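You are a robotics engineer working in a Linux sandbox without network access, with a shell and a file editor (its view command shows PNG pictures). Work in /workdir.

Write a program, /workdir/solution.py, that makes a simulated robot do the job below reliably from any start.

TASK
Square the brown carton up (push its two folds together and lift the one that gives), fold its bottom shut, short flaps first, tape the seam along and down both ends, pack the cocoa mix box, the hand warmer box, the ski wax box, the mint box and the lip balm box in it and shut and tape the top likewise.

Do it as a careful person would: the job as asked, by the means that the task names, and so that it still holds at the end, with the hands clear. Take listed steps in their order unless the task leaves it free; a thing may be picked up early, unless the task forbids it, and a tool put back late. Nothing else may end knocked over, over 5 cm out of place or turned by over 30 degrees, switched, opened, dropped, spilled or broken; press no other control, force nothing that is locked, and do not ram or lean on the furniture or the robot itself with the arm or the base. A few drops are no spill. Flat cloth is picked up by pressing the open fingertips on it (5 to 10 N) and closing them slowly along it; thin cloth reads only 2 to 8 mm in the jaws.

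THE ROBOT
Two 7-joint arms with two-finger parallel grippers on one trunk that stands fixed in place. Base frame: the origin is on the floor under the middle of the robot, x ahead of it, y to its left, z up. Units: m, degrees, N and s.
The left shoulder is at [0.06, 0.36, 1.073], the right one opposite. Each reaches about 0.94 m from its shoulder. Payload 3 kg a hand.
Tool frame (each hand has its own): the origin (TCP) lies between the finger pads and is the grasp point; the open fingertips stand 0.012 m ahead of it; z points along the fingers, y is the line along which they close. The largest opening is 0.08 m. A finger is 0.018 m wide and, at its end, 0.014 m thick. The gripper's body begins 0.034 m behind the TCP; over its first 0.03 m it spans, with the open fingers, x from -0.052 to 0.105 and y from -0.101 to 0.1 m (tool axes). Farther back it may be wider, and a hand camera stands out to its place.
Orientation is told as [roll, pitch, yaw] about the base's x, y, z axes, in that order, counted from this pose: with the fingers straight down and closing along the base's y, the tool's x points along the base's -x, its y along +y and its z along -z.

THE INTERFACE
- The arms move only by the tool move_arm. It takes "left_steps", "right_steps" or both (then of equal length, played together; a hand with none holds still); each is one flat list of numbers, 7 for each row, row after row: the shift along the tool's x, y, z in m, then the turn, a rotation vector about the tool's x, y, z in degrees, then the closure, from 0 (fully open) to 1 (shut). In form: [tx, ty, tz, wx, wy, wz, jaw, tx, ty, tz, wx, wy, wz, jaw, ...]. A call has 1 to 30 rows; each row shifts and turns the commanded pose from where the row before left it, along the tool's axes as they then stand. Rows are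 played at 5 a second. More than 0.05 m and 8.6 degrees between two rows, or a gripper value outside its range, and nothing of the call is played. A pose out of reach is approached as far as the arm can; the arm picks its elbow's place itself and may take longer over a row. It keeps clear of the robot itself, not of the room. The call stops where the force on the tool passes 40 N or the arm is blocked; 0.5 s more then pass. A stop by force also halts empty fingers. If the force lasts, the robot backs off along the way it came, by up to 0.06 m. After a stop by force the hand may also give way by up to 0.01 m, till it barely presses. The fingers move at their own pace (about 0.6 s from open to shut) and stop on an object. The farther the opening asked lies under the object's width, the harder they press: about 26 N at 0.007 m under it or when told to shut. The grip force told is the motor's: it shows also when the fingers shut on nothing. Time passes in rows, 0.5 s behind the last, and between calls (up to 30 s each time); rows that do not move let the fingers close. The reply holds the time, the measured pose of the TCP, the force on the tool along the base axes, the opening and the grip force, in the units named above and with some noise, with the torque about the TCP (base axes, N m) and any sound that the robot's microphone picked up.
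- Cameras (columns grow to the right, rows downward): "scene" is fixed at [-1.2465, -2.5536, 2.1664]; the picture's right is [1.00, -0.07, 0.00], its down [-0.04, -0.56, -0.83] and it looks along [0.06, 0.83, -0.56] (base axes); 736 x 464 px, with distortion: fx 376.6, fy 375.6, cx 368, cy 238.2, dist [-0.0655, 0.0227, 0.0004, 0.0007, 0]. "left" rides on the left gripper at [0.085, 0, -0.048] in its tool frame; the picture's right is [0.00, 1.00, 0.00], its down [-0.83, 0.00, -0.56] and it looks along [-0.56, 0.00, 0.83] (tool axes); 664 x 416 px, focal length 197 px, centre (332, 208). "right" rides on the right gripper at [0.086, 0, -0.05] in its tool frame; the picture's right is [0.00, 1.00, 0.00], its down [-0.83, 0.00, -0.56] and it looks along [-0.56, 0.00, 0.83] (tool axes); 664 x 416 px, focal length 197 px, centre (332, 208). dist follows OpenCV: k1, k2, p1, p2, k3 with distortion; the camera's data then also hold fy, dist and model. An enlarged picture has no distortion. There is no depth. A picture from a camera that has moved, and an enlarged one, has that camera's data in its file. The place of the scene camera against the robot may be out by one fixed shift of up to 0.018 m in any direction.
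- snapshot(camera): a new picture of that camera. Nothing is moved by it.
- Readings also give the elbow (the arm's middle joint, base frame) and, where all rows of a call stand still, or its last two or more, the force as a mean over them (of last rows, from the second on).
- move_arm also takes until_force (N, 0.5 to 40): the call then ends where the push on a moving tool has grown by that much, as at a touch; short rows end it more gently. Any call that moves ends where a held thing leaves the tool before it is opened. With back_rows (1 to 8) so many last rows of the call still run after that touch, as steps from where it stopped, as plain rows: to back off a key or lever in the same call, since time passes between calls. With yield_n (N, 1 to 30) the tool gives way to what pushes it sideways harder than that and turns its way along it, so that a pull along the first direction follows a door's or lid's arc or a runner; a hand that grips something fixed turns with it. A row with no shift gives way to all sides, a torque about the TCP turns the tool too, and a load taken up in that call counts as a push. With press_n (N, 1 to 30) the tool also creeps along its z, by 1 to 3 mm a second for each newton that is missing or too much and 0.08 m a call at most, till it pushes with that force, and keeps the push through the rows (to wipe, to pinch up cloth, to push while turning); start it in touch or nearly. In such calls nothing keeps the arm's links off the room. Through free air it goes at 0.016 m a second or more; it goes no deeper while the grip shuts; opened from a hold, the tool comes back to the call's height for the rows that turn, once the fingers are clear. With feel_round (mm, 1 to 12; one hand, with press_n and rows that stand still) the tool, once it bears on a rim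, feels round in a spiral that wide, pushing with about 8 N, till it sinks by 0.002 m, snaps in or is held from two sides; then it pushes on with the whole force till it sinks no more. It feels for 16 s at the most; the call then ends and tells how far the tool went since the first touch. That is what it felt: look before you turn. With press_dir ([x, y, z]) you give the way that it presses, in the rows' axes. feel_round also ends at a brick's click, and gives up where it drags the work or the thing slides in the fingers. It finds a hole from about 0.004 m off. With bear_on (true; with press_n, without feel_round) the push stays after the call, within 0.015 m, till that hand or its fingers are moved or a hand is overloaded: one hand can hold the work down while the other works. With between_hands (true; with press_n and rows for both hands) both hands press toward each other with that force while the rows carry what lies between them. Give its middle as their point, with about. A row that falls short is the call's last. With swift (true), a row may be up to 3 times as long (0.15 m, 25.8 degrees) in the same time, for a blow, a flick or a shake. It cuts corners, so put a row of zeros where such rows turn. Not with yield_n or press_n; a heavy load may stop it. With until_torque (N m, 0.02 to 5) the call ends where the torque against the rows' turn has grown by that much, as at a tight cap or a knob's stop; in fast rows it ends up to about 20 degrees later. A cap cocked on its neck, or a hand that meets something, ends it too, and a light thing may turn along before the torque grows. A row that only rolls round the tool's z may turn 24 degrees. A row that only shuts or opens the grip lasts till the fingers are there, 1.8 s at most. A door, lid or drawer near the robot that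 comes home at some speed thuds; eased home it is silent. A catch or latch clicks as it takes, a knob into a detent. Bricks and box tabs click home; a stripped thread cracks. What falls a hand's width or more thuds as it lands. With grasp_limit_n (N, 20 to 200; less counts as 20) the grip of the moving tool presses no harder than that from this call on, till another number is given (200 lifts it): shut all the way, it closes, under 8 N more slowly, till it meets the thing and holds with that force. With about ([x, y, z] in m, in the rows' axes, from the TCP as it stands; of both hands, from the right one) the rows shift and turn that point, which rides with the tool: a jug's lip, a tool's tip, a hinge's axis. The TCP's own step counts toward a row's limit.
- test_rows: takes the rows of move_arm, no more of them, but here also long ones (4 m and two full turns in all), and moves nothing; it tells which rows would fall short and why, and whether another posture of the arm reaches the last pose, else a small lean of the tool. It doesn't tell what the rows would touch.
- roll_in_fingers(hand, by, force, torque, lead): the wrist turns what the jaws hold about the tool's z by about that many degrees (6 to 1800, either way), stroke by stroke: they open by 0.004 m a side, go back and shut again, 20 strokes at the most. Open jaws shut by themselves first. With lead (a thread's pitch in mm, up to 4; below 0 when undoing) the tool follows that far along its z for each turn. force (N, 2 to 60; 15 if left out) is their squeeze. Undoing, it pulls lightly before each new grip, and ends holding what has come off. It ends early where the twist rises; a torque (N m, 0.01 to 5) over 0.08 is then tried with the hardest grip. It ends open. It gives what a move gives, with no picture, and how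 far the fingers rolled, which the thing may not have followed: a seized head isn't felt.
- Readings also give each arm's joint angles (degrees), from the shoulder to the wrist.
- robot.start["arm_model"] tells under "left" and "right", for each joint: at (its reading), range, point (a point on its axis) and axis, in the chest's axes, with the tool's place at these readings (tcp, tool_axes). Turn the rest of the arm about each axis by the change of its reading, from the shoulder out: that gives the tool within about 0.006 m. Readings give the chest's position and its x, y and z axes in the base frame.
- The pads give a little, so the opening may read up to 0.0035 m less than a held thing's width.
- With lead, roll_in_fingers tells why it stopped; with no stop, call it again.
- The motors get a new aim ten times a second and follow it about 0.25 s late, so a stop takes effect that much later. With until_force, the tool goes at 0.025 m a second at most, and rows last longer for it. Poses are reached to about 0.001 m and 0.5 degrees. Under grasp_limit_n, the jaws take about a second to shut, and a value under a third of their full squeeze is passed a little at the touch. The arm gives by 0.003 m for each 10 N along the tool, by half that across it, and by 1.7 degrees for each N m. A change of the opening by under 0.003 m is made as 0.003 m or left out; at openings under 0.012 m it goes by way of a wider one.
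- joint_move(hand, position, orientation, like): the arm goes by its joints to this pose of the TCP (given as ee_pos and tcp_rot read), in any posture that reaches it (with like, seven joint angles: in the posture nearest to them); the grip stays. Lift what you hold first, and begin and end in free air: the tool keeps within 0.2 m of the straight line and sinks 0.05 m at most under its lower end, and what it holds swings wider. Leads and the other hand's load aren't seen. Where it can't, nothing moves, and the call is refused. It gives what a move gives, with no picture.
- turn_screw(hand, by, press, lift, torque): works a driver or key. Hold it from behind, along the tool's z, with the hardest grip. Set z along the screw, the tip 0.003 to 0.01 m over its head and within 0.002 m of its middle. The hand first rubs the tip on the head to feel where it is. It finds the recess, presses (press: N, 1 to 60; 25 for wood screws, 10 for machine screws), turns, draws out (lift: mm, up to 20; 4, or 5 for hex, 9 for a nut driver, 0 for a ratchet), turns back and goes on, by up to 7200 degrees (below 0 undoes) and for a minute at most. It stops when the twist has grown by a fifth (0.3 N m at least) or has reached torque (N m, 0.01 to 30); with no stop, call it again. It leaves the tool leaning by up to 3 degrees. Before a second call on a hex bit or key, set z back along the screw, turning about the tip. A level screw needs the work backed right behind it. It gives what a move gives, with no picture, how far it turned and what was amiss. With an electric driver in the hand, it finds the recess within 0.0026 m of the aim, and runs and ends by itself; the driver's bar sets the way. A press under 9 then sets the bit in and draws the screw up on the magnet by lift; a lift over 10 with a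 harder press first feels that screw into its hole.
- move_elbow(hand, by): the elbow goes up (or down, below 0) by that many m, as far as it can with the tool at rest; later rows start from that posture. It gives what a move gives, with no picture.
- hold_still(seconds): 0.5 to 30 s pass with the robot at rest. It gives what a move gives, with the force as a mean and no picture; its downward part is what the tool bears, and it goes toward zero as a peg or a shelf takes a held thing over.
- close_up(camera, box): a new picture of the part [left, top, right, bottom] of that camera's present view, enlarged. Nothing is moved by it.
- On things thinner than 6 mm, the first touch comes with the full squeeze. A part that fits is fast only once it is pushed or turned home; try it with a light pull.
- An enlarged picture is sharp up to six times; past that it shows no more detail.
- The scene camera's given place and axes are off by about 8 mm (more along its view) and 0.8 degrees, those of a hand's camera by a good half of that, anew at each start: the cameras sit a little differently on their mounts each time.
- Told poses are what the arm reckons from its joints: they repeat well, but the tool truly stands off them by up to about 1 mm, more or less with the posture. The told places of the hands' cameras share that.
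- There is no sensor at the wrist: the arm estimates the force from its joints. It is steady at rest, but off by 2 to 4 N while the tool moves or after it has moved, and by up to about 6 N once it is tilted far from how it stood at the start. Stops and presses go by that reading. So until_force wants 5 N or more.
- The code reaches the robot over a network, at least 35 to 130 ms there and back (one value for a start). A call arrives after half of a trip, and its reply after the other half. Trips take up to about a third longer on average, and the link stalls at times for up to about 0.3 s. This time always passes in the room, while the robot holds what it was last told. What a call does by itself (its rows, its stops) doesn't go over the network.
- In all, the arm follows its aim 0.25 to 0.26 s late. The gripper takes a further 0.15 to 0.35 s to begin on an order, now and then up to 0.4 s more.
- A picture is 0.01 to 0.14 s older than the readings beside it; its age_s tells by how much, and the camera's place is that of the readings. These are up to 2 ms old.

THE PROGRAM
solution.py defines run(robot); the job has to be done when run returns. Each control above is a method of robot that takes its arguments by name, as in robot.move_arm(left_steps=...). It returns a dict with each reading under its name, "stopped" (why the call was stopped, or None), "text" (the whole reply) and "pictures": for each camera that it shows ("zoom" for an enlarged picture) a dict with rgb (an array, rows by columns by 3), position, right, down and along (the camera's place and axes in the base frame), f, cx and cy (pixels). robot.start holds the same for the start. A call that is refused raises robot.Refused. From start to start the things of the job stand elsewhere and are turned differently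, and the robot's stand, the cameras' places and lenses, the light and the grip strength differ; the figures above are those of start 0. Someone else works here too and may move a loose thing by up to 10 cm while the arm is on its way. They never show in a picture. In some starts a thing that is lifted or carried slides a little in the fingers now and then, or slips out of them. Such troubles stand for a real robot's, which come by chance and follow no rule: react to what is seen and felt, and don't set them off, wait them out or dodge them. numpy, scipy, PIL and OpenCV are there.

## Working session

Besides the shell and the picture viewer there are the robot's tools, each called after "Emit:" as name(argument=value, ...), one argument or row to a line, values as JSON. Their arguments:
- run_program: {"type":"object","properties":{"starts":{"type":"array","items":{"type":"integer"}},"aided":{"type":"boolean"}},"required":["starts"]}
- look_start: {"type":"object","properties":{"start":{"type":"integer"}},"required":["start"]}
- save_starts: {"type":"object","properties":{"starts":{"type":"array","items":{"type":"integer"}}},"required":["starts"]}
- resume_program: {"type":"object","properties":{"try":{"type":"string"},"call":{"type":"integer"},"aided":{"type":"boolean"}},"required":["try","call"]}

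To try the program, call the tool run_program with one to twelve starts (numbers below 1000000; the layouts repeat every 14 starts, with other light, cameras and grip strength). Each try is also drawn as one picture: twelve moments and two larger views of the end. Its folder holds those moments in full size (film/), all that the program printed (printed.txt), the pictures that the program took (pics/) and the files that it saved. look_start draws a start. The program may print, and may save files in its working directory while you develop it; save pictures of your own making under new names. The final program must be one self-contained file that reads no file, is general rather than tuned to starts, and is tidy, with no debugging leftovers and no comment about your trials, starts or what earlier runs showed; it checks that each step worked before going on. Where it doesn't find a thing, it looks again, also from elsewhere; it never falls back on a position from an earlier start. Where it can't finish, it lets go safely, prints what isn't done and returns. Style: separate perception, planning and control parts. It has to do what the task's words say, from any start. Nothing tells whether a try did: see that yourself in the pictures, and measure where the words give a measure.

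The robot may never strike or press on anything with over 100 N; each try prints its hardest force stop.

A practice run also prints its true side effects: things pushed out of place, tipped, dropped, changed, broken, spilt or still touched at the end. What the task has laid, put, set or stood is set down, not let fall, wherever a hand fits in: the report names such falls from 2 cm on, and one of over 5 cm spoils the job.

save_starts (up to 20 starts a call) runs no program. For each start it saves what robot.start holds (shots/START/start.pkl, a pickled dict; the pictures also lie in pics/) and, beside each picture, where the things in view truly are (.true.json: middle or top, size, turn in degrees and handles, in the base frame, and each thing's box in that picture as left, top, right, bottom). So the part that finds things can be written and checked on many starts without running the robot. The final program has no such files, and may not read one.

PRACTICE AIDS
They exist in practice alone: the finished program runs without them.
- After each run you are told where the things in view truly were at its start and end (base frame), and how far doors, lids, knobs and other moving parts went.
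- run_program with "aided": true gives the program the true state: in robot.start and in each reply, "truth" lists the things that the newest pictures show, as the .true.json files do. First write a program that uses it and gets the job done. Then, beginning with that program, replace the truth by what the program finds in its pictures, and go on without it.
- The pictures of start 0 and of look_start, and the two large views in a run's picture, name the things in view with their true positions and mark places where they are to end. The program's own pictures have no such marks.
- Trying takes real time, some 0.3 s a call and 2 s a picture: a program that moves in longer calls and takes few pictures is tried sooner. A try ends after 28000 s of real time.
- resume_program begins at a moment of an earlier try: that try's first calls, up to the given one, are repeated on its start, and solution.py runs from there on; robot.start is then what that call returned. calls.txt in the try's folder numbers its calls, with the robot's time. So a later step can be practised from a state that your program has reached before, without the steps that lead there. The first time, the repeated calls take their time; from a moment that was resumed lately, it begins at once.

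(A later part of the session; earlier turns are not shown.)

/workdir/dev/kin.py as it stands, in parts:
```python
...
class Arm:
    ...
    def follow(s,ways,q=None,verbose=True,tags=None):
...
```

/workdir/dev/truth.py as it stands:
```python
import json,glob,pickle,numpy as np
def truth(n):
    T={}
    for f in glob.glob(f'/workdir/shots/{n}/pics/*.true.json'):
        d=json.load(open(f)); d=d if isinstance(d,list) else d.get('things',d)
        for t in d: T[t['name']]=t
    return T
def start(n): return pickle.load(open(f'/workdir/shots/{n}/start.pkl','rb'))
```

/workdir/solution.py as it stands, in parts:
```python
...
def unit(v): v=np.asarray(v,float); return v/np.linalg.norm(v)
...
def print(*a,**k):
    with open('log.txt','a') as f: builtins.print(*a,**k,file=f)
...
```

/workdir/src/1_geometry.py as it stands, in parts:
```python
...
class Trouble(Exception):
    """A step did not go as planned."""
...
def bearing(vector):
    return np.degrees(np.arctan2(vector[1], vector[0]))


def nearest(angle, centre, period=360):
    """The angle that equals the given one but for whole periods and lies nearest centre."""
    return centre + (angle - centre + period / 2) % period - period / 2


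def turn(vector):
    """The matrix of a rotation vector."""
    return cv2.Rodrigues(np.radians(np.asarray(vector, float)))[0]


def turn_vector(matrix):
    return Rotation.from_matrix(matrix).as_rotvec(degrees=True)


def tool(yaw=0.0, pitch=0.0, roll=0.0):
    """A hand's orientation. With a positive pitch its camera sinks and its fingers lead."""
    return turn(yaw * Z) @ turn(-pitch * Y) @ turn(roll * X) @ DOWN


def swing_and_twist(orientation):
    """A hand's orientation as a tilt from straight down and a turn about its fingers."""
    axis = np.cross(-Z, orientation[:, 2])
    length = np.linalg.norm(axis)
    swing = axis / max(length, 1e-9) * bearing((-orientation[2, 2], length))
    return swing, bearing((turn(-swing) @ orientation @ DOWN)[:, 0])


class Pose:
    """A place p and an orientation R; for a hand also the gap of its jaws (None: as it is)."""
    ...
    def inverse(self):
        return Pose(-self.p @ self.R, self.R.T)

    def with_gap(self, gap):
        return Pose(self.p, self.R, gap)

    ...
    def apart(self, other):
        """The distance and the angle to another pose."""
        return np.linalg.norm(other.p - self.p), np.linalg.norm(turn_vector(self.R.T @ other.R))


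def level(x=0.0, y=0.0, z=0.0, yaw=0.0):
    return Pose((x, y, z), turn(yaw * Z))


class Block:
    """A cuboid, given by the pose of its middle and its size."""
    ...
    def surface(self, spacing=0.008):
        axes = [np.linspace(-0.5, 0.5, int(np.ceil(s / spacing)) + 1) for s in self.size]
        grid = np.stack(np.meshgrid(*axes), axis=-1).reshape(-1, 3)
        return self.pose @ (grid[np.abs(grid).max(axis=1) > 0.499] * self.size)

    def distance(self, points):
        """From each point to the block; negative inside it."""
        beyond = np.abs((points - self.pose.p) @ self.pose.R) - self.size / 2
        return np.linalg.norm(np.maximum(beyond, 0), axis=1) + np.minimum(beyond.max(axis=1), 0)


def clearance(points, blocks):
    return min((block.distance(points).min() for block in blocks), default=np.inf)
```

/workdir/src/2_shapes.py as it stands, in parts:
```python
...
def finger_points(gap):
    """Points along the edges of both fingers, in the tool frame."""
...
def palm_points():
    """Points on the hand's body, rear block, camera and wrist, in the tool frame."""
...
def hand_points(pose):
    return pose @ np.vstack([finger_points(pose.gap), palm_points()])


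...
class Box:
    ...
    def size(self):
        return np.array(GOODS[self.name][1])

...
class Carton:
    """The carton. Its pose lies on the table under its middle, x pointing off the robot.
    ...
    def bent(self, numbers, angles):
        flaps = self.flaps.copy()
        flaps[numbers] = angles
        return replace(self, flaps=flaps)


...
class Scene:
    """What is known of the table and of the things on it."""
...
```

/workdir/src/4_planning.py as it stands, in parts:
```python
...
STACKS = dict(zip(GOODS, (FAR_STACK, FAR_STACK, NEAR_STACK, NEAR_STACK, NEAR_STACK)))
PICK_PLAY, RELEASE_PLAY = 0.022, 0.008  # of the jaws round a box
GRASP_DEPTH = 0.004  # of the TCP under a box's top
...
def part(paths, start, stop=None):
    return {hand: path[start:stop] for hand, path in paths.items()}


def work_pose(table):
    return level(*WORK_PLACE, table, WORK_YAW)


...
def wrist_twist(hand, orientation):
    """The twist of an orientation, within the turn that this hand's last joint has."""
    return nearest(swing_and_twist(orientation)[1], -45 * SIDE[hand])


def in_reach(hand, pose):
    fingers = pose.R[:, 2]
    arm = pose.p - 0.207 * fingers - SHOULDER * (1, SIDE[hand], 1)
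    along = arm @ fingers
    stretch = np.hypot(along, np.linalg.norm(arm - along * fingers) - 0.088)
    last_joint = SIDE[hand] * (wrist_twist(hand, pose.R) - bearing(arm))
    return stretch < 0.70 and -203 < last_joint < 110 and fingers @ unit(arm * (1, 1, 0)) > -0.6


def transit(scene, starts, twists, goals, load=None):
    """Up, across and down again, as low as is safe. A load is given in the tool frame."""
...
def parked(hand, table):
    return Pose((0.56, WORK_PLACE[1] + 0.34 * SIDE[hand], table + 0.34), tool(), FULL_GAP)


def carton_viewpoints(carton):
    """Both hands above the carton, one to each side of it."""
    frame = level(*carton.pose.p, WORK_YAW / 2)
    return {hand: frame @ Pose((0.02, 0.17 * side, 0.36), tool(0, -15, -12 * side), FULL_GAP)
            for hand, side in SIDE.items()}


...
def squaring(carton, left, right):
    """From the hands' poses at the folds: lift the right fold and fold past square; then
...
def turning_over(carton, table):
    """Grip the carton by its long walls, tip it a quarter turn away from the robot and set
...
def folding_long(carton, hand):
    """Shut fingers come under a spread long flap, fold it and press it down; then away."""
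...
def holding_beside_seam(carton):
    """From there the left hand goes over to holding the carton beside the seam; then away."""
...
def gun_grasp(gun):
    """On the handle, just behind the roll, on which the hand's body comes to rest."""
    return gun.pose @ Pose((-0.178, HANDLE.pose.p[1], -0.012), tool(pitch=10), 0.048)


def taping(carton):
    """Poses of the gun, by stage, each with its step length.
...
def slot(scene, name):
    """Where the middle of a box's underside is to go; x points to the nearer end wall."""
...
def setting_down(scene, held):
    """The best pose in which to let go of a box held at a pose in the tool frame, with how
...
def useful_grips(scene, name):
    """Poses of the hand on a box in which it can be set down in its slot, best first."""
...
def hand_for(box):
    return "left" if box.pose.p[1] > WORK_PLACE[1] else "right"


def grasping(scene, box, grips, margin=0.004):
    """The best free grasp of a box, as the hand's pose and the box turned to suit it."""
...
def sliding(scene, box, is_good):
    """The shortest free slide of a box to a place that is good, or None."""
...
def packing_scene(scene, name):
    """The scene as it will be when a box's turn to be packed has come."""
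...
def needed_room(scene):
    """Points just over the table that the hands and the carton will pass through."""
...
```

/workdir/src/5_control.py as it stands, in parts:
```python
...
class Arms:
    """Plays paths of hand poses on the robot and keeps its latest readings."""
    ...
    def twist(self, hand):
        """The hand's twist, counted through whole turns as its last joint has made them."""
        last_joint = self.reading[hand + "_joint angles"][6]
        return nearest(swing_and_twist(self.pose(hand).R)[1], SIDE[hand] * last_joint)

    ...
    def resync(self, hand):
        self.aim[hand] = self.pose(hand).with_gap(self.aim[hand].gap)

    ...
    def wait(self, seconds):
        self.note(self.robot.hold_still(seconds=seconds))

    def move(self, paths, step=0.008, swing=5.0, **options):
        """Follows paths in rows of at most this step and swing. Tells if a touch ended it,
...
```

```bash
cd /workdir/src && cat > 3_perception.py <<'E'
# ======================================================================================
# Perception
# ======================================================================================

class Eyes:
    def __init__(self, robot):
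        self.robot = robot

    def look(self, *hands):
        return [self.robot.snapshot(camera=hand)["pictures"][hand] for hand in hands]


E
cat > 6_job.py <<'E'
# ======================================================================================
# The job
# ======================================================================================

class Job:
    """The steps of the work. Each looks first, acts, and checks what came of it."""

    def __init__(self, robot):
        self.arms, self.eyes = Arms(robot), Eyes(robot)
        self.scene = None
        self.held = None  # a hand, and the thing that it holds with its pose in the tool frame
        self.gun_home = None

    def steps(self):
        def shutting(end):
            return [(f"fold the short {end} flaps", self.fold_short),
                    (f"fold the long {end} flaps", self.fold_long),
                    (f"tape the {end}", self.tape)]

        return [("find the things", self.survey),
                ("make room for the carton", self.make_room),
                ("square the carton up", self.square),
                ("stand the carton bottom up", self.turn_over),
                ("spread the long bottom flaps", self.spread),
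                *shutting("bottom"),
                ("tip the carton on its end", self.turn_over),
                ("stand the carton upright", self.turn_over),
                ("spread the long top flaps", self.spread),
                *[(f"pack the {name}", lambda name=name: self.pack(name)) for name in GOODS],
                *shutting("top")]

    # ---- Getting about ----

    def travel(self, goals):
        for hand in goals:
            self.arms.resync(hand)
        load = self.held[1] if self.held and self.held[0] in goals else None
        twists = {hand: self.arms.twist(hand) for hand in goals}
        self.arms.move(transit(self.scene, self.arms.aim, twists, goals, load), 0.036, 8)

    def park(self, *hands):
        self.travel({hand: parked(hand, self.scene.table) for hand in hands})

    def approach(self, plan, update):
        """Brings hands to the start of a plan, and looks from there. Plans anew for as long
        as that shows the work to lie elsewhere. Gives the rest of the paths."""
        paths = plan()
        for _ in range(5):
            self.travel({hand: path[0] for hand, path in paths.items()})
            update(self.eyes.look(*paths))
            paths = plan()
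            if all(np.less(self.arms.aim[hand].apart(path[0]), (0.015, 8)).all()
                   for hand, path in paths.items()):
                self.arms.move(part(paths, 0, 1))
                return part(paths, 1)
        raise Trouble("the work does not stay where it is seen")

    def approach_carton(self, plan):
        def update(views):
            if not is_there(self.scene.carton, views):
                self.see_carton()

        return self.approach(lambda: plan(self.scene.carton), update)

    # ---- Looking ----

    def survey(self):
        """Finds the things, the table's height and the true places of the hands' cameras."""
        arms = self.arms
        height = max(SHOULDER[2], *(arms.pose(hand).p[2] for hand in SIDE))
        arms.move({hand: [arms.aim[hand] + (height - arms.aim[hand].p[2]) * Z,
                          Pose((0.6, WORK_PLACE[1] + 0.24 * side, SHOULDER[2]), tool(), FULL_GAP)]
                   for hand, side in SIDE.items()}, 0.036, 8)
        views = self.eyes.look(*SIDE)
        self.scene = find_things(views)
        for yaw in (-25, 50, 120):
            self.travel({hand: self.scene.carton.pose @ Pose(
                (0, 0.16 * side, 0.26), tool(-side * yaw, 10), FULL_GAP) for hand, side in SIDE.items()})
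            views += self.eyes.look(*SIDE)
        self.scene = find_things(views, self.feel_table())
        self.gun_home = self.scene.gun.pose

    def feel_table(self):
        """The table's height, by a light touch at a free spot near the carton."""
        scene = self.scene
        spots = [Pose((x, y, scene.table + TIP), tool(), 0.0)
                 for x in np.arange(0.58, 0.8, 0.04) for y in np.arange(-0.44, 0.37, 0.04)]
        blocks = scene.blocks()
        spot = max(spots, key=lambda pose: clearance(hand_points(pose), blocks))
        hand = "left" if spot.p[1] > WORK_PLACE[1] else "right"
        self.travel({hand: spot + 0.05 * Z})
        self.arms.move({hand: [spot + 0.015 * Z]})
        if not self.arms.move({hand: [spot + -0.02 * Z]}, 0.003, until_force=6):
            raise Trouble("the table is not felt where it is seen")
        table = self.arms.pose(hand).p[2] - TIP - 0.0005
        self.arms.move({hand: [spot + 0.05 * Z]}, 0.02)
        return table

    def see_carton(self, bends=()):
        self.travel(carton_viewpoints(self.scene.carton))
        carton = find_carton(self.eyes.look(*SIDE), self.scene.carton, bends)
        if carton is None:
            raise Trouble("the carton is not seen as it should be")
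        self.scene.carton = carton
        return carton

    def see_box(self, name, views):
        box = find_box(views, self.scene.loose[name])
        if box is None:
            raise Trouble(f"the {name} is not seen")
        self.scene.loose[name] = box

    def see_gun(self, views):
        gun = find_gun(views, self.scene.gun)
        if gun is None:
            raise Trouble("the tape gun is not seen")
        self.scene.gun = gun

    def see_held(self):
        """Measures how the held thing sits in the fingers. Gives the view."""
        hand, thing = self.held
        views, pose = self.eyes.look(hand), self.arms.pose(hand)
        seen = find_held(views, replace(thing, pose=pose @ thing.pose), pose)
        if seen is None:
            raise Trouble(f"the {thing.name} is not seen in the hand")
        self.held = hand, replace(seen, pose=pose.inverse() @ seen.pose)
        return views

    # ---- Making room ----

    def make_room(self):
        """Slides boxes that are in the way, or could not be grasped later, to better places."""
        scene = self.scene
        grips = {name: useful_grips(packing_scene(scene, name), name) for name in GOODS}
        for _ in range(12):
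            room = needed_room(scene)
            futures = {name: packing_scene(scene, name) for name in GOODS}

            def is_good(box, margin=0.012):
                return (clearance(room, box.blocks()) > margin
                        and grasping(futures[box.name], box, grips[box.name], margin))

            awkward = [box for box in scene.loose.values() if not is_good(box, 0.005)]
            if not awkward:
                return
            movable = next((box for box in awkward if sliding(scene, box, is_good)), None)
            if movable is None:
                raise Trouble(f"there is no room for the {awkward[0].name}")
            self.slide(movable.name, is_good)
        raise Trouble("the boxes do not stay out of the way")

    def slide(self, name, is_good):
        hand = hand_for(self.scene.loose[name])

        def plan():
            poses = sliding(self.scene, self.scene.loose[name], is_good)
            if poses is None:
                raise Trouble(f"the {name} cannot be slid to a better place")
            start, end = poses
            return {hand: [start + 0.07 * Z, start + 0.01 * Z, start + -0.005 * Z,
                           end + -0.005 * Z, end + 0.08 * Z]}

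        self.park(*(other for other in SIDE if other != hand))
        paths = self.approach(plan, lambda views: self.see_box(name, views))
        self.arms.move(part(paths, 0, 1), 0.012)
        self.arms.move(part(paths, 1, 2), 0.004)
        self.arms.move(part(paths, 2), 0.01)
        shift = paths[hand][2] @ paths[hand][1].inverse()
        self.scene.loose[name] = Box(name, shift @ self.scene.loose[name].pose)
        self.see_box(name, self.eyes.look(hand))

    # ---- The carton ----

    def square(self):
        arms = self.arms
        paths = self.approach_carton(squaring_start)
        arms.move(part(paths, 0, 1), 0.012)
        if not arms.move({"right": paths["right"][1:]}, 0.02, until_force=8):
            raise Trouble("the carton's folds are not felt")
        (over, back, leave), squared = squaring(self.scene.carton, arms.aim["left"],
                                                arms.pose("right"))
        arms.move(over, 0.012, 8)
        arms.wait(10)  # card keeps more of a fold that is held for a while
        arms.move(back, 0.012, 8)
        self.scene.carton = squared
        arms.move(leave, 0.012)
        if abs(self.see_carton().skew) > 20:
            raise Trouble("the carton has not stayed square")

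    def turn_over(self):
        self.approach_carton(lambda carton: turning_over(carton, self.scene.table)[0][0][0])
        stages, result = turning_over(self.scene.carton, self.scene.table)
        for paths, step in stages[1:]:
            self.arms.move(paths, step)
        self.scene.carton = result
        self.see_carton()

    def spread(self):
        paths = self.approach_carton(spreading)
        self.arms.move(part(paths, 0, -1))
        self.arms.wait(10)
        self.arms.move(part(paths, -1), 0.02)
        self.scene.carton = self.scene.carton.bent(LONG_FLAPS, SPREAD)
        if self.see_carton(LONG_FLAPS).flaps[LONG_FLAPS].max() > -45:
            raise Trouble("the long flaps have not stayed spread")

    def fold_short(self):
        paths = self.approach_carton(folding_short)
        self.arms.move(part(paths, 0, 1), 0.012)
        self.arms.move(part(paths, 1, -1), 0.006)
        self.arms.wait(12)
        self.arms.move(part(paths, -1), 0.02)
        self.scene.carton = self.scene.carton.bent(SHORT_FLAPS, 60)
        if self.see_carton(SHORT_FLAPS).flaps[SHORT_FLAPS].min() < 40:
            raise Trouble("the short flaps have not stayed folded")

    def fold_long(self):
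        """The short flaps are held down until the first long flap lies on them."""
        arms = self.arms
        self.park("left")
        hold = self.approach_carton(holding_short)
        arms.move(part(hold, 0, 1))
        carton = self.scene.carton = self.scene.carton.bent(SHORT_FLAPS, 90)
        folds = {}
        for hand, number in zip(SIDE, LONG_FLAPS):
            folds.update(folding_long(carton, hand))
            self.travel({hand: folds[hand][0]})
            arms.move({hand: folds[hand][1:-1]})
            self.scene.carton = self.scene.carton.bent([number], 90)
            if hand == "left":
                arms.move(part(hold, 1), 0.02)
        arms.wait(10)
        arms.move(part(folds, -1), 0.015)
        self.scene.carton = self.scene.carton.bent(LONG_FLAPS, 50)
        if self.see_carton(LONG_FLAPS).flaps[LONG_FLAPS].min() < 28:
            raise Trouble("the long flaps have not stayed folded")

    # ---- Taping ----

    def tape(self):
        arms = self.arms
        self.park("right")
        arms.move(self.approach_carton(holding_seam), 0.006)
        self.scene.carton = self.scene.carton.bent(LONG_FLAPS, 90)
        self.travel({"right": carton_viewpoints(self.scene.carton)["right"] + -0.06 * Y})
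        carton = find_carton(self.eyes.look(*SIDE), self.scene.carton) or self.scene.carton
        self.scene.carton = carton
        self.take_gun()
        stages, beside = taping(carton), holding_beside_seam(carton)

        def guide(*names):
            for poses, step in (stages[name] for name in names):
                grip = self.held[1].pose.inverse()
                arms.move({"right": [pose @ grip for pose in poses]}, step, 6)

        self.travel({"right": stages["ready"][0][0] @ self.held[1].pose.inverse()})
        guide("over")
        self.see_held()
        guide("behind", "stick", "far end")
        arms.move(part(beside, 0, 1), 0.01)
        arms.move(part(beside, 1, 4), 0.03, 8)
        arms.move(part(beside, 4, 5), 0.005)
        arms.heard = ""
        guide("seam", "near end", "cut")
        if "snap" not in arms.heard:
            raise Trouble("the tape has not been cut")
        guide("off", "away")
        arms.move(part(beside, 5), 0.015)
        self.put_gun_back()
        if self.see_carton(LONG_FLAPS).flaps[LONG_FLAPS].min() < 82:
            raise Trouble("the tape does not hold the flaps")

    def take_gun(self):
        arms = self.arms

        def plan():
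            grasp = gun_grasp(self.scene.gun)
            return {"right": [grasp + 0.08 * Z, grasp + 0.016 * Z, grasp + -0.008 * Z]}

        paths = self.approach(plan, self.see_gun)
        arms.move(part(paths, 0, 1), 0.012)
        arms.move(part(paths, 1), 0.001, until_force=10)
        arms.grip("right", 0.0, grasp_limit_n=200)
        if abs(arms.pose("right").gap - HANDLE.size[1]) > 0.006:
            arms.grip("right", FULL_GAP)
            raise Trouble("the tape gun's handle is not in the fingers")
        self.held = "right", Gun(arms.pose("right").inverse() @ self.scene.gun.pose)
        arms.move({"right": [arms.aim["right"] + 0.06 * Z]}, 0.015)

    def put_gun_back(self):
        arms = self.arms
        self.travel({"right": self.gun_home @ self.held[1].pose.inverse() + 0.05 * Z})
        self.see_held()
        down = self.gun_home @ self.held[1].pose.inverse()
        arms.move({"right": [down + 0.015 * Z]})
        arms.move({"right": [down + -0.01 * Z]}, 0.002, until_force=8)
        arms.grip("right", 0.048)
        self.held, self.scene.gun = None, Gun(self.gun_home)
        arms.move({"right": [arms.aim["right"] + 0.08 * Z]}, 0.015)
        self.see_gun(self.eyes.look("right"))

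    # ---- Packing ----

    def pack(self, name):
        arms, scene = self.arms, self.scene
        hand, grips = hand_for(scene.loose[name]), useful_grips(scene, name)
        self.park(*(other for other in SIDE if other != hand))
        if grasping(scene, scene.loose[name], grips) is None:
            self.slide(name, lambda box: grasping(scene, box, grips, 0.012))

        def plan_grasp():
            found = grasping(scene, scene.loose[name], grips)
            if found is None:
                raise Trouble(f"the {name} cannot be grasped where it lies")
            grasp, scene.loose[name] = found
            return {hand: [grasp + 0.07 * Z, grasp]}

        arms.move(self.approach(plan_grasp, lambda views: self.see_box(name, views)), 0.01)
        arms.grip(hand, 0.0, grasp_limit_n=20)
        box = scene.loose[name]
        if abs(arms.pose(hand).gap - box.size[1]) > 0.005:
            arms.grip(hand, FULL_GAP)
            raise Trouble(f"the {name} is not in the fingers")
        self.held = hand, Box(name, arms.pose(hand).inverse() @ box.pose)
        arms.move({hand: [arms.aim[hand] + 0.05 * Z]}, 0.012)

        def plan_release():
            release = setting_down(scene, self.held[1])[0].with_gap(0.0)
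            return {hand: [release + 0.14 * Z, release + 0.03 * Z, release]}

        def update(views):
            self.see_held()
            if not is_there(scene.carton, views):
                scene.carton = find_carton(views, scene.carton) or scene.carton

        paths = self.approach(plan_release, update)
        arms.move(part(paths, 0, 1), 0.012)
        arms.move(part(paths, 1), 0.004)
        arms.grip(hand, box.size[1] + RELEASE_PLAY)
        self.held = None
        del scene.loose[name]
        box = Box(name, slot(scene, name) + box.size[2] / 2 * Z)
        arms.move({hand: [arms.aim[hand] + 0.13 * Z]}, 0.015)
        seen = find_packed(self.eyes.look(hand), box, scene)
        if seen is None:
            raise Trouble(f"the {name} does not lie well in the carton")
        scene.packed[name] = seen


def run(robot):
    job = Job(robot)
    steps = job.steps()
    for index, (what, step) in enumerate(steps):
        try:
            step()
        except Trouble as trouble:
            print(f"Could not {what}: {trouble}.")
            print("Not done: " + "; ".join(what for what, _ in steps[index:]) + ".")
            return
    job.park(*SIDE)
E
cat > ../dev/overlay_log.py <<'E'


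# ---------------- development overlay: logging ----------------
import builtins, json, pickle, os, time, traceback
from scipy.optimize import least_squares
def log(*a):
    with open('log.txt','a') as f: builtins.print(*a,file=f)
DEV=dict(truth=[],n=0,job=None,call=0,shots=[],t=0)
def fmt(v,k=1000): return str(np.round(np.asarray(v,float)*k).astype(int).tolist()).replace(', ',',')
def brief():
    s={t['name'].replace('brown carton ','').replace(' flap','').replace(' bottom','B').replace(' top','T').replace('ack','').replace('ront','').replace('eft','').replace('ight',''):round(t['now']) for t in DEV['truth'] if 'now' in t and abs(t['now'])>1 and t['name'] not in('brown carton right wall','brown carton back wall')}
    t=TT('brown carton')
    return ' '.join(f'{k}{v}' for k,v in sorted(s.items()))+(f" {fmt(t['centre'])}{t['yaw']:.0f}/{t['tilt']}" if t else '')
def TT(name): return next((t for t in DEV['truth'] if t['name']==name),None)
class Spy:
    def __init__(s,robot): s._r=robot; s.start=robot.start; s.Refused=robot.Refused; DEV['truth']=robot.start.get('truth') or []
    def __getattr__(s,name):
        f=getattr(s._r,name)
        def call(**kw):
            r=f(**kw); DEV['call']+=1; DEV['t']=r.get('time',DEV['t'])
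            if name=='snapshot':
                DEV['shots'].append(dict(call=DEV['call'],hand=kw['camera'],truth=r.get('truth'),pic={k:v for k,v in r['pictures'][kw['camera']].items() if k!='rgb'},reading={k:v for k,v in DEV['job'].arms.reading.items() if k not in('truth','pictures','arm_model','text')}))
                r['pictures'][kw['camera']]['call']=DEV['call']
                cv2.imwrite(f"s{DEV['call']:03d}.png",np.asarray(r['pictures'][kw['camera']]['rgb'])[:,:,::-1])
                if 'truth' in r:
                    fresh={t['name']:t for t in (DEV['truth'] if DEV.get('lastsnap')==DEV['call']-1 else [])}; fresh.update({t['name']:t for t in r['truth']}); DEV['truth']=list(fresh.values()); DEV['lastsnap']=DEV['call']
            else:
                if 'truth' in r: DEV['truth']=r['truth']
                hs=[h for h in SIDE if h+'_steps' in kw]
                who=[x.name for x in traceback.extract_stack()[-5:-1] if x.name not in('move','note','<lambda>','call','wrapped','run')]
                extra=[l for l in r['text'].split('\n') if l.strip() and not l.startswith(('left_','right_','chest','time')) and 'joints allow' not in l]
                log(f"  {DEV['call']} t{r.get('time')} {'>'.join(who[-2:])}",' '.join(f"{h[0]}{fmt(r[h+'_ee_pos'])}F{fmt(r[h+'_force'],1)}w{r[h+'_grip_width']*1000:.0f}" for h in hs),brief(),*[e[:150] for e in extra])
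            return r
        return call
def plain(x):
    if isinstance(x,Pose): return ('Pose',x.p,x.R,x.gap)
    if isinstance(x,Box): return ('Box',x.name,plain(x.pose))
    if isinstance(x,Gun): return ('Gun',plain(x.pose))
    if isinstance(x,Carton): return ('Carton',plain(x.pose),x.stance,x.skew,x.flaps)
    if isinstance(x,Scene): return ('Scene',x.table,plain(x.carton),plain(x.gun),plain(x.loose),plain(x.packed))
    if isinstance(x,dict): return ('View',x['call']) if 'rgb' in x else {k:plain(v) for k,v in x.items()}
    if hasattr(x,'rgb'): return ('View',x.call)
    if isinstance(x,(list,tuple)): return [plain(v) for v in x]
    return x
DEV['cases']=[]
def show(x):
    if isinstance(x,Carton): return f"{x.stance}{fmt(x.pose.p)} yaw{x.pose.yaw:.1f} skew{x.skew:.1f} {fmt(x.flaps,1)}"
    if isinstance(x,(Box,Gun)): return f"{x.name}{fmt(x.pose.p)} yaw{x.pose.yaw:.1f} tilt{np.degrees(np.arccos(min(1,abs(x.pose.R[2,2])))):.0f}"
    if isinstance(x,Scene): return f"table {x.table:.4f} "+'; '.join(show(t) for t in (x.carton,x.gun,*x.loose.values()))
    return str(x)
_Job_init=Job.__init__
def _init(s,robot): _Job_init(s,robot); DEV['job']=s
Job.__init__=_init
_steps=Job.steps
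def _logged_steps(s):
    def wrap(what,f):
        def wrapped():
            log(f"== {what} (call {DEV['call']}, t {DEV['t']})")
            DEV.setdefault('states',{})[DEV['call']]=(what,plain(s.scene),plain(s.gun_home),plain(getattr(s.eyes,'mounts',None)))
            try: f()
            except Trouble as t: log('TROUBLE',what,t); raise
        return wrapped
    return [(w,wrap(w,f)) for w,f in _steps(s)]
Job.steps=_logged_steps
_run=run
def run(robot):
    t0=time.time()
    try: _run(Spy(robot))
    except Exception: log(traceback.format_exc()); raise
    finally:
        pickle.dump({k:DEV.get(k) for k in ('shots','cases','states')},open('dev.pkl','wb')); log(f"END call {DEV['call']} t {DEV['t']} real {time.time()-t0:.0f} cpu {time.process_time():.0f}")
E
cat > ../dev/overlay_truth.py <<'E'


# ---------------- development overlay: sight from the truth ----------------
def true_box(name,guess=None,truth=None):
    t=next((t for t in (truth or DEV['truth']) if t['name']==name),None)
    if t is None: return None
    yaw=t['yaw'] if guess is None else nearest(t['yaw'],guess.pose.yaw,180)
    if t['tilt']>3: log('   tilted',t)
    return Box(name,level(*t['centre'],yaw))
def true_gun(truth=None):
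    t=next((t for t in (truth or DEV['truth']) if t['name']=='red tape gun'),None)
    if t is not None and t['tilt']>3: log('   tilted',t)
    return t and Gun(level(*t['centre'],t['yaw'])@Pose((0.1415,-0.0505,0)))
def true_carton(guess,truth=None):
    truth=truth or DEV['truth']
    ts=[t for t in truth if t['name'].startswith('brown carton') and 'centre' in t]
    if len(ts)<3: return None
    P=np.array([t['centre'] for t in ts]); best=None
    def make(x): return Carton(guess.pose@level(x[0],x[1],0,x[2]*300),guess.stance,guess.skew+(x[3]*300 if guess.stance!='flat' else 0),guess.flaps+x[4:]*1000*(guess.stance!='flat'))
    def cen(c): return np.array([b.pose.p for b in c.blocks()])
    C0=cen(guess); wall=np.array([not t['name'].endswith('flap') for t in ts]); 
    for sh in [np.zeros(3)]+[P[wall][0]-c for c in C0[:4] if wall.any()]:
        x=np.zeros(12); x[:2]=(sh@guess.pose.R)[:2]
        for it in range(2):
            D=np.linalg.norm(P[:,None]-cen(make(x))[None],axis=2); D[wall,4:]+=1; D[~wall,:4]+=1; idx=D.argmin(1)
            r=least_squares(lambda x:np.r_[(cen(make(x))[idx]-P).ravel(),x[3:]*0.02],x,max_nfev=6); x=r.x
        if best is None or r.cost<best[0]: best=(r.cost,x)
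        if best[0]<1e-6*len(ts)*3: break
    rms=np.sqrt(2*best[0]/len(ts))
    if rms>0.003: log(f'   true carton rms {rms:.4f}')
    return make(best[1]) if rms<0.01 else None
def true_held(guess):
    t=TT('red tape gun' if isinstance(guess,Gun) else guess.name)
    if t is None: return guess
    if isinstance(guess,Gun):
        h,c=np.array(t['handles'][0]),np.array(t['centre']); h0,c0=np.array([-0.235,0.033,0]),np.array([-0.1415,0.0505,0]); G=guess.pose.R
        ax=np.cross(unit(G@(c0-h0)),unit(c-h)); n=G[:,1]; G=turn(np.degrees(ax@n)*n)@G
        return Gun(Pose((h+c)/2-G@(h0+c0)/2,G))
    R=guess.pose.R; now=np.degrees(np.arcsin(R[2,0])); want=t['tilt']*(1 if now>-1 else -1)
    return Box(guess.name,Pose(t['centre'],R@turn((now-want)*Y) if abs(now-want)>1.5 else R))
def recorded(kind,f):
    def g(views,*a):
        out=f(views,*a); DEV['cases'].append((kind,plain(views),plain(a),plain(out),DEV['truth']))
        extra=''
        if kind=='held': d=a[0].pose.inverse()@out.pose; extra=f' moved{fmt(d.p)} {fmt(turn_vector(d.R),1)}'
        elif kind in('box','gun','packed','carton') and out is not None and a[0].pose.apart(out.pose)[0]>0.006: extra=' MOVED %.3f %.0f'%a[0].pose.apart(out.pose)
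        log(f'   see {kind}:',show(out),extra); return out
    return g
def _things(views,table=0.74):
    T={t['name']:t for s in DEV['shots'] for t in s['truth']}; T=list(T.values()); t=next(t for t in T if t['name']=='brown carton inside')
    f=level(*t['top'][:2],table,t['yaw']+90)@Pose((0.0445,-0.075,0)); c=true_carton(Carton(f,'flat',FLAT_SKEW),T)
    log('   leaflet',[(t['centre'],t['size'],t['yaw']) for t in T if t['name']=='leaflet'])
    return Scene(table,c,true_gun(T),{n:true_box(n,None,T) for n in GOODS})
def _there(views,c):
    t=true_carton(c); return t is None or (t.pose.apart(c.pose)[0]<0.005 and t.pose.apart(c.pose)[1]<3)
find_things=recorded('things',_things)
find_carton=recorded('carton',lambda v,g,bends=():true_carton(g))
_is=recorded('there',_there); is_there=lambda c,v:_is(v,c)
find_box=recorded('box',lambda v,g:true_box(g.name,g))
find_gun=recorded('gun',lambda v,g:true_gun())
find_held=recorded('held',lambda v,g,p:true_held(g))
find_packed=recorded('packed',lambda v,g,s:true_box(g.name,g))
E
cat > ../dev/build.sh <<'E'
#!/bin/bash
# build.sh [overlay ...]
cd /workdir; cat src/[1-6]_*.py > solution.py
for o in "$@"; do cat dev/overlay_$o.py >> solution.py; done
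python3 -m py_compile solution.py && wc -l solution.py
E
chmod +x ../dev/build.sh; ../dev/build.sh log truth
cat > ../dev/plan_test.py <<'E'
import sys,time; sys.path.insert(0,'/workdir'); sys.path.insert(0,'/workdir/dev')
from solution import *
from truth import truth
np.set_printoptions(suppress=True,precision=3,linewidth=200)
GUNS={0:([0.76,-0.53,0.769],0),4:([0.76,-0.53,0.769],0),13:([0.76,-0.53,0.769],0)}
def scene_of(n):
    T=list(truth(n).values()); t=next(t for t in T if t['name']=='brown carton inside')
    f=level(*t['top'][:2],0.74,t['yaw']+90)@Pose((0.0445,-0.075,0))
    return Scene(0.74,Carton(f,'flat',FLAT_SKEW),true_gun(T) or Gun(level(*GUNS[n][0],GUNS[n][1])@Pose((0.1415,-0.0505,0))),{k:true_box(k,None,T) for k in GOODS})
if __name__=='__main__':
    scene=scene_of(5); t0=time.time()
    grips={name:useful_grips(packing_scene(scene,name),name) for name in GOODS}; print(time.time()-t0)
    for name,gs in grips.items():
        for g in gs:
            p,short=setting_down(packing_scene(scene,name),Box(name,g.inverse())); q=work_pose(.74).inverse()@p
            print(name,g.p,'pitch %.0f'%np.degrees(np.arcsin(g.R[0,2])),'-> tcp',q.p,'pitch %.0f'%np.degrees(np.arcsin(-q.R[2,0])),'short %.3f'%short)
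    for n in range(14):
        scene=scene_of(n); t0=time.time(); out=[]
        for _ in range(12):
            room=needed_room(scene); futures={name:packing_scene(scene,name) for name in GOODS}
            def is_good(box,margin=0.012): return clearance(room,box.blocks())>margin and grasping(futures[box.name],box,grips[box.name],margin)
            awk=[b for b in scene.loose.values() if not is_good(b,0.005)]
            if not awk: break
            for b in awk:
                s=sliding(scene,b,is_good)
                if s: break
            else: out.append(f'STUCK {[b.name for b in awk]}'); break
            nb=Box(b.name,s[1]@s[0].inverse()@b.pose); out.append(f"{b.name.split()[0]}({'room' if clearance(room,b.blocks())<0.005 else 'grasp'}) {fmt((nb.pose.p-b.pose.p)[:2])} {nearest(nb.pose.yaw-b.pose.yaw,0):.0f} gap{s[0].gap*1000:.0f} tilt{np.degrees(np.arccos(-s[0].R[2,2])):.0f}"); scene.loose[b.name]=nb
        print(n,'%.1fs'%(time.time()-t0),' | '.join(out))
E
cd /workdir; python3 dev/plan_test.py
```

```text
1356 solution.py
4.985347747802734
cocoa mix box [0.036 0.    0.014] pitch -24 -> tcp [ 0.049 -0.013  0.081] pitch 10 short -0.002
cocoa mix box [0.036 0.    0.014] pitch -32 -> tcp [ 0.045 -0.014  0.084] pitch 5 short -0.002
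cocoa mix box [0.036 0.    0.014] pitch -40 -> tcp [ 0.041 -0.016  0.087] pitch -0 short -0.002
cocoa mix box [0.036 0.    0.014] pitch -16 -> tcp [ 0.053 -0.011  0.084] pitch 15 short 0.004
cocoa mix box [0.036 0.    0.014] pitch -8 -> tcp [ 0.062 -0.008  0.081] pitch 15 short 0.010
hand warmer box [0.    0.    0.014] pitch 0 -> tcp [ 0.046 -0.014  0.073] pitch -0 short -0.002
hand warmer box [0.    0.    0.014] pitch 10 -> tcp [ 0.049 -0.013  0.077] pitch 5 short -0.002
hand warmer box [0.034 0.    0.014] pitch 0 -> tcp [ 0.063 -0.007  0.1  ] pitch 20 short -0.002
hand warmer box [0.    0.    0.014] pitch 20 -> tcp [ 0.052 -0.012  0.081] pitch 10 short -0.002
hand warmer box [0.034 0.    0.014] pitch -8 -> tcp [ 0.06  -0.008  0.103] pitch 15 short -0.002
hand warmer box [0.034 0.    0.014] pitch -16 -> tcp [ 0.057 -0.01   0.107] pitch 10 short -0.002
hand warmer box [0.034 0.    0.014] pitch -24 -> tcp [ 0.048 -0.013  0.115] pitch 10 short -0.002
hand warmer box [0.034 0.    0.014] pitch -32 -> tcp [ 0.044 -0.015  0.117] pitch 5 short -0.002
hand warmer box [0.034 0.    0.014] pitch -40 -> tcp [ 0.04  -0.016  0.12 ] pitch -0 short -0.002
hand warmer box [0.    0.    0.014] pitch -10 -> tcp [ 0.04  -0.016  0.087] pitch -0 short 0.004
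ski wax box [0.032 0.    0.01 ] pitch -32 -> tcp [-0.052  0.016  0.076] pitch 5 short 0.002
ski wax box [0.032 0.    0.01 ] pitch -24 -> tcp [-0.055  0.014  0.077] pitch 10 short 0.006
ski wax box [0.032 0.    0.01 ] pitch -40 -> tcp [-0.043  0.019  0.088] pitch 5 short 0.008
mint box [0.024 0.    0.008] pitch -24 -> tcp [-0.053  0.015  0.085] pitch 10 short -0.002
mint box [0.024 0.    0.008] pitch -32 -> tcp [-0.05   0.016  0.087] pitch 5 short -0.002
mint box [0.024 0.    0.008] pitch -40 -> tcp [-0.047  0.017  0.089] pitch -0 short -0.002
mint box [0.024 0.    0.008] pitch -16 -> tcp [-0.055  0.014  0.085] pitch 15 short 0.000
mint box [0.024 0.    0.008] pitch -8 -> tcp [-0.061  0.012  0.084] pitch 15 short 0.006
lip balm box [0.    0.    0.007] pitch 0 -> tcp [-0.049  0.017  0.078] pitch 5 short -0.002
lip balm box [0.021 0.    0.007] pitch 0 -> tcp [-0.062  0.012  0.094] pitch 20 short -0.002
lip balm box [0.    0.    0.007] pitch 10 -> tcp [-0.053  0.015  0.078] pitch 5 short -0.002
lip balm box [0.    0.    0.007] pitch -10 -> tcp [-0.048  0.017  0.081] pitch -0 short -0.002
lip balm box [0.021 0.    0.007] pitch -8 -> tcp [-0.06   0.012  0.097] pitch 15 short -0.002
lip balm box [0.    0.    0.007] pitch 20 -> tcp [-0.054  0.015  0.081] pitch 10 short -0.002
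lip balm box [0.021 0.    0.007] pitch -16 -> tcp [-0.055  0.015  0.103] pitch 15 short -0.002
lip balm box [0.021 0.    0.007] pitch -24 -> tcp [-0.052  0.015  0.105] pitch 10 short -0.002
lip balm box [0.021 0.    0.007] pitch -32 -> tcp [-0.05   0.016  0.107] pitch 5 short -0.002
lip balm box [0.021 0.    0.007] pitch -40 -> tcp [-0.047  0.017  0.109] pitch -0 short -0.002
0 0.4s cocoa(grasp) [40,0] 0 gap57 tilt0 | ski(grasp) [0,0] 30 gap47 tilt0 | lip(grasp) [0,20] 0 gap32 tilt15
1 0.4s ski(grasp) [0,0] 30 gap47 tilt0 | lip(grasp) [0,0] 60 gap32 tilt30
2 0.4s cocoa(grasp) [20,20] 0 gap57 tilt15 | mint(room) [-20,0] 0 gap32 tilt0 | lip(room) [20,-20] 0 gap27 tilt0
3 4.7s mint(grasp) [80,0] 0 gap0 tilt30 | lip(grasp) [20,0] -30 gap27 tilt0 | STUCK ['cocoa mix box']
4 0.3s cocoa(grasp) [-20,60] 0 gap57 tilt30 | mint(room) [0,-40] 0 gap32 tilt0
5 0.6s cocoa(grasp) [0,0] -30 gap57 tilt0 | mint(grasp) [-40,0] -30 gap32 tilt0 | lip(grasp) [-20,0] 0 gap27 tilt15
6 3.3s mint(grasp) [60,40] 30 gap32 tilt0 | STUCK ['lip balm box']
7 0.4s ski(grasp) [0,20] 0 gap47 tilt0 | mint(room) [0,-20] 0 gap32 tilt0 | lip(grasp) [-60,-20] 0 gap27 tilt30
8 0.3s lip(grasp) [-20,-20] 30 gap27 tilt0
9 9.0s ski(grasp) [0,0] 30 gap47 tilt0 | mint(room) [-40,-20] 0 gap32 tilt0 | STUCK ['cocoa mix box']
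10 0.3s ski(grasp) [-20,20] -30 gap47 tilt0
11 0.8s cocoa(grasp) [-40,0] 0 gap57 tilt30 | mint(grasp) [-60,0] 0 gap32 tilt0 | lip(grasp) [0,0] -30 gap32 tilt15
12 0.1s cocoa(grasp) [-40,0] 0 gap57 tilt30
13 0.0s 
```

```bash
cd /workdir; cat > dev/t1.py <<'E'
from plan_test import *
import solution as S
from kin import L,Rt
# reach model against the kinematics
rng=np.random.default_rng(0); rows=[]
for k in range(260):
    h='left' if k%2 else 'right'; A=L if k%2 else Rt; s=SIDE[h]
    p=np.array([rng.uniform(.55,.92),s*rng.uniform(0.05,0.42),0.765]); yaw=-s*rng.uniform(-120,220); pitch=rng.uniform(-40,40)
    P=Pose(p,tool(yaw,pitch)); f=P.R[:,2]; arm=p-0.207*f-SHOULDER*(1,s,1); al=arm@f; st=np.hypot(al,np.linalg.norm(arm-al*f)-0.088)
    if st>0.73: continue
    tw=wrist_twist(h,P.R); sw=swing_and_twist(P.R)[0]
    o=A.follow([(p*[0.5,1,0]+[0.3,0,1.0],tool(tw*i/4)) for i in range(1,5)]+[(p+[0,0,0.08],P.R),(p,P.R)],verbose=False)[-1]
    rows.append((st,s*(tw-bearing(arm)),f@unit(arm*(1,1,0)),o[1],o[2],*o[0][[3,5,6]],in_reach(h,P)))
rows=np.array(rows)
print('bad but accepted'); print(rows[(rows[:,-1]>0)&((rows[:,3]>0.001)|(rows[:,4]<3))])
print('far'); r=rows[rows[:,0]>0.695]; print(r[np.argsort(r[:,0])])
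E
python3 dev/t1.py
```

```text
bad but accepted
[[  0.441 -17.561   0.608   0.      1.266 131.776 -31.734 -34.204   1.   ]]
far
[[   0.695  -93.054    0.011    0.      31.303   56.494   55.798  -86.154    1.   ]
 [   0.696   18.89    -0.302    0.      32.587   56.027   75.242   17.593    1.   ]
 [   0.698   54.248   -0.274    0.      30.651   54.277   75.162   46.722    1.   ]
 [   0.699   52.905    0.049    0.      29.996   54.331   53.92    54.542    1.   ]
 [   0.702   10.665   -0.267    0.      30.463   52.095   74.894   10.764    0.   ]
 [   0.702 -192.496   -0.539    0.      25.988   50.728   95.456 -183.012    0.   ]
 [   0.706   92.869   -0.017    0.      24.207   48.915   60.257   94.793    0.   ]
 [   0.708 -150.928   -0.079    0.      26.78    47.218   65.568 -148.839    0.   ]
 [   0.708   63.127    0.117    0.      24.955   46.899   52.791   68.365    0.   ]
 [   0.711  -71.625   -0.155    0.      24.101   43.619   72.954  -62.069    0.   ]
 [   0.711   37.634    0.105    0.      23.972   43.928   55.136   40.764    0.   ]
 [   0.712   55.22     0.212    0.      21.681   42.697   48.555   64.686    0.   ]
 [   0.712 -114.934   -0.194    0.      23.42    42.444   74.797 -120.416    0.   ]
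 [   0.713  -92.983   -0.016    0.      23.26    42.499   63.523  -98.411    0.   ]
 [   0.713  121.537   -0.287    0.       2.538   41.572   81.353  116.462    0.   ]
 [   0.715  110.387   -0.16     0.       9.751   39.473   73.729  109.249    0.   ]
 [   0.716 -140.121   -0.428    0.      20.924   37.202   91.565 -141.013    0.   ]
 [   0.719 -153.096    0.515    0.       9.893   28.083   32.443 -139.897    0.   ]
 [   0.72   -71.922    0.088    0.      13.859   26.752   63.749  -75.007    0.   ]
 [   0.723  -93.426    0.012    0.005   17.555   31.185   66.746  -90.52     0.   ]
 [   0.724 -186.482    0.225    0.005   16.18    31.851   52.421 -185.256    0.   ]
 [   0.727 -196.644   -0.325    0.009   13.433   30.934   88.248 -195.567    0.   ]
 [   0.728 -142.475    0.451    0.011   13.226   34.33    34.458 -129.955    0.   ]]
```

```bash
cd /workdir; sed -i 's/return stretch < 0.70 and -203 < last_joint < 110 and fingers @ unit(arm \* (1, 1, 0)) > -0.6/outward = fingers @ unit(arm * (1, 1, 0))  # the wrist cannot bend far up close to the robot\n    return outward < stretch < 0.712 and -203 < last_joint < 112/' src/4_planning.py; dev/build.sh log truth; cat > dev/t2.py <<'E'
from plan_test import *
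import solution as S
from scipy.optimize import minimize
base=scene_of(5); names=list(GOODS)
def detail(name,lean,pitch,off,verbose=False):
    sc=packing_scene(base,name); L,W,H=GOODS[name][1]; held=Box(name,Pose((off,0,H/2-GRASP_DEPTH),tool(pitch=-lean)).inverse())
    target=slot(sc,name); panels=sc.carton.blocks(); nm=['wl','wr','wf','wn','ff','fn']; obs=panels[:4]+panels[6:8]
    oth=[(b.name[:4],b.blocks()[0]) for b in sc.packed.values()]
    box=Pose(R=tool(pitch=pitch))@held.pose; end=-1 if box.R[2,0]>0 else 1; edge=box@(end*L/2,0,-H/2)
    pose=target@Pose(end*L/2*X-edge,tool(pitch=pitch),W+RELEASE_PLAY)
    f=np.vstack([pose@finger_points(pose.gap)+u*Z for u in (0,.015,.03,.05)]); pp=palm_points(); body=np.abs(pp[:,0])<0.0201
    b=np.vstack([pose@pp[body]+u*Z for u in (0,)]); c=np.vstack([pose@pp[~body]+u*Z for u in (0,.025,.05)]); skin=np.vstack([pose@held.blocks()[0].surface(0.01)+u*Z for u in (0,0.03,0.06)]); rest=(target+H/2*Z)@Block(Pose(),(L,W,H)).surface(0.01)
    other=[(k,o) for k,o in oth if STACKS[[n for n in names if n[:4]==k][0]]!=STACKS[name]]
    out={}
    for tag,P,O in (('fing',f,list(zip(nm,obs))+oth),('body',b,list(zip(nm,obs))),('cam',c,list(zip(nm,obs))+oth),('box',skin,list(zip(nm,obs))+other),('rest',rest,list(zip(nm,obs))+other)):
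        d=[(o.distance(P).min(),k) for k,o in O]; out[tag]=min(d)
    if verbose: print(name,lean,pitch,{k:(round(v[0]*1000,1),v[1]) for k,v in out.items()})
    return out
def setst(x):
    far,near=tuple(x[:3]),tuple(x[3:6]); S.STACKS.update(dict(zip(GOODS,(far,far,near,near,near))))
def score(x,verbose=False):
    setst([x[0]/1000,x[1]/1000,x[2],x[3]/1000,x[4]/1000,x[5]+180]); m=[]
    for name,lean,pitch,off in ((names[0],x[6],x[7],0.0365),(names[1],0,x[8],0),(names[2],x[9],x[10],0.0325),(names[3],20,8,0.024),(names[4],0,5,0)):
        o=detail(name,lean,pitch,off,verbose); m+=[v[0]+(0.004 if k=='body' else 0) for k,v in o.items()]
    m=np.array(m)*1000; return np.log(np.exp(-m/0.7).sum())*0.7+0.3*max(abs(x[1])-17,0)+0.3*max(abs(x[4])-17,0)
x=np.array([46,-14,22,-51,16,22,24,10,0,32,10.]); print(score(x,True))
r=minimize(score,x,method='Powell',options=dict(maxfev=900,xtol=0.3,ftol=1e-3)); print(r.x,score(r.x,True))
E
cd dev; time python3 t2.py
```

```text
1357 solution.py
cocoa mix box 24.0 10.0 {'fing': (np.float64(5.0), 'wr'), 'body': (np.float64(10.3), 'wr'), 'cam': (np.float64(12.0), 'ff'), 'box': (np.float64(9.9), 'wr'), 'rest': (np.float64(5.3), 'wf')}
hand warmer box 0 0.0 {'fing': (np.float64(5.0), 'wr'), 'body': (np.float64(6.0), 'wl'), 'cam': (np.float64(6.8), 'ff'), 'box': (np.float64(7.7), 'ff'), 'rest': (np.float64(7.7), 'wf')}
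ski wax box 32.0 10.0 {'fing': (np.float64(3.1), 'wl'), 'body': (np.float64(6.0), 'wl'), 'cam': (np.float64(8.6), 'wl'), 'box': (np.float64(13.6), 'wl'), 'rest': (np.float64(6.3), 'wn')}
mint box 20 8 {'fing': (np.float64(7.4), 'wl'), 'body': (np.float64(10.6), 'wl'), 'cam': (np.float64(1.7), 'fn'), 'box': (np.float64(15.2), 'hand'), 'rest': (np.float64(13.0), 'wn')}
lip balm box 0 5 {'fing': (np.float64(7.3), 'wl'), 'body': (np.float64(9.4), 'wl'), 'cam': (np.float64(7.3), 'fn'), 'box': (np.float64(16.8), 'fn'), 'rest': (np.float64(16.5), 'wn')}
-1.6088120773104169
cocoa mix box 24.458659665645506 8.833794507426965 {'fing': (np.float64(13.8), 'wr'), 'body': (np.float64(10.1), 'wr'), 'cam': (np.float64(13.7), 'ff'), 'box': (np.float64(12.2), 'wr'), 'rest': (np.float64(8.2), 'wf')}
hand warmer box 0 4.127095274083988 {'fing': (np.float64(11.4), 'wr'), 'body': (np.float64(8.1), 'wr'), 'cam': (np.float64(15.8), 'ff'), 'box': (np.float64(10.6), 'ff'), 'rest': (np.float64(10.4), 'wf')}
ski wax box 36.08356925886283 2.6964474265449185 {'fing': (np.float64(9.4), 'wl'), 'body': (np.float64(5.8), 'wl'), 'cam': (np.float64(10.4), 'fn'), 'box': (np.float64(9.8), 'coco'), 'rest': (np.float64(9.8), 'coco')}
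mint box 20 8 {'fing': (np.float64(11.5), 'wl'), 'body': (np.float64(8.2), 'fn'), 'cam': (np.float64(8.2), 'fn'), 'box': (np.float64(9.3), 'hand'), 'rest': (np.float64(9.3), 'coco')}
lip balm box 0 5 {'fing': (np.float64(8.3), 'hand'), 'body': (np.float64(9.3), 'wl'), 'cam': (np.float64(13.6), 'fn'), 'box': (np.float64(12.3), 'hand'), 'rest': (np.float64(12.3), 'hand')}
[ 42.988  -6.957  27.122 -45.273  13.344  27.122  24.459   8.834   4.127  36.084   2.696] -7.236094168620276
real	0m9.807s
user	0m9.789s
sys	0m0.071s
```

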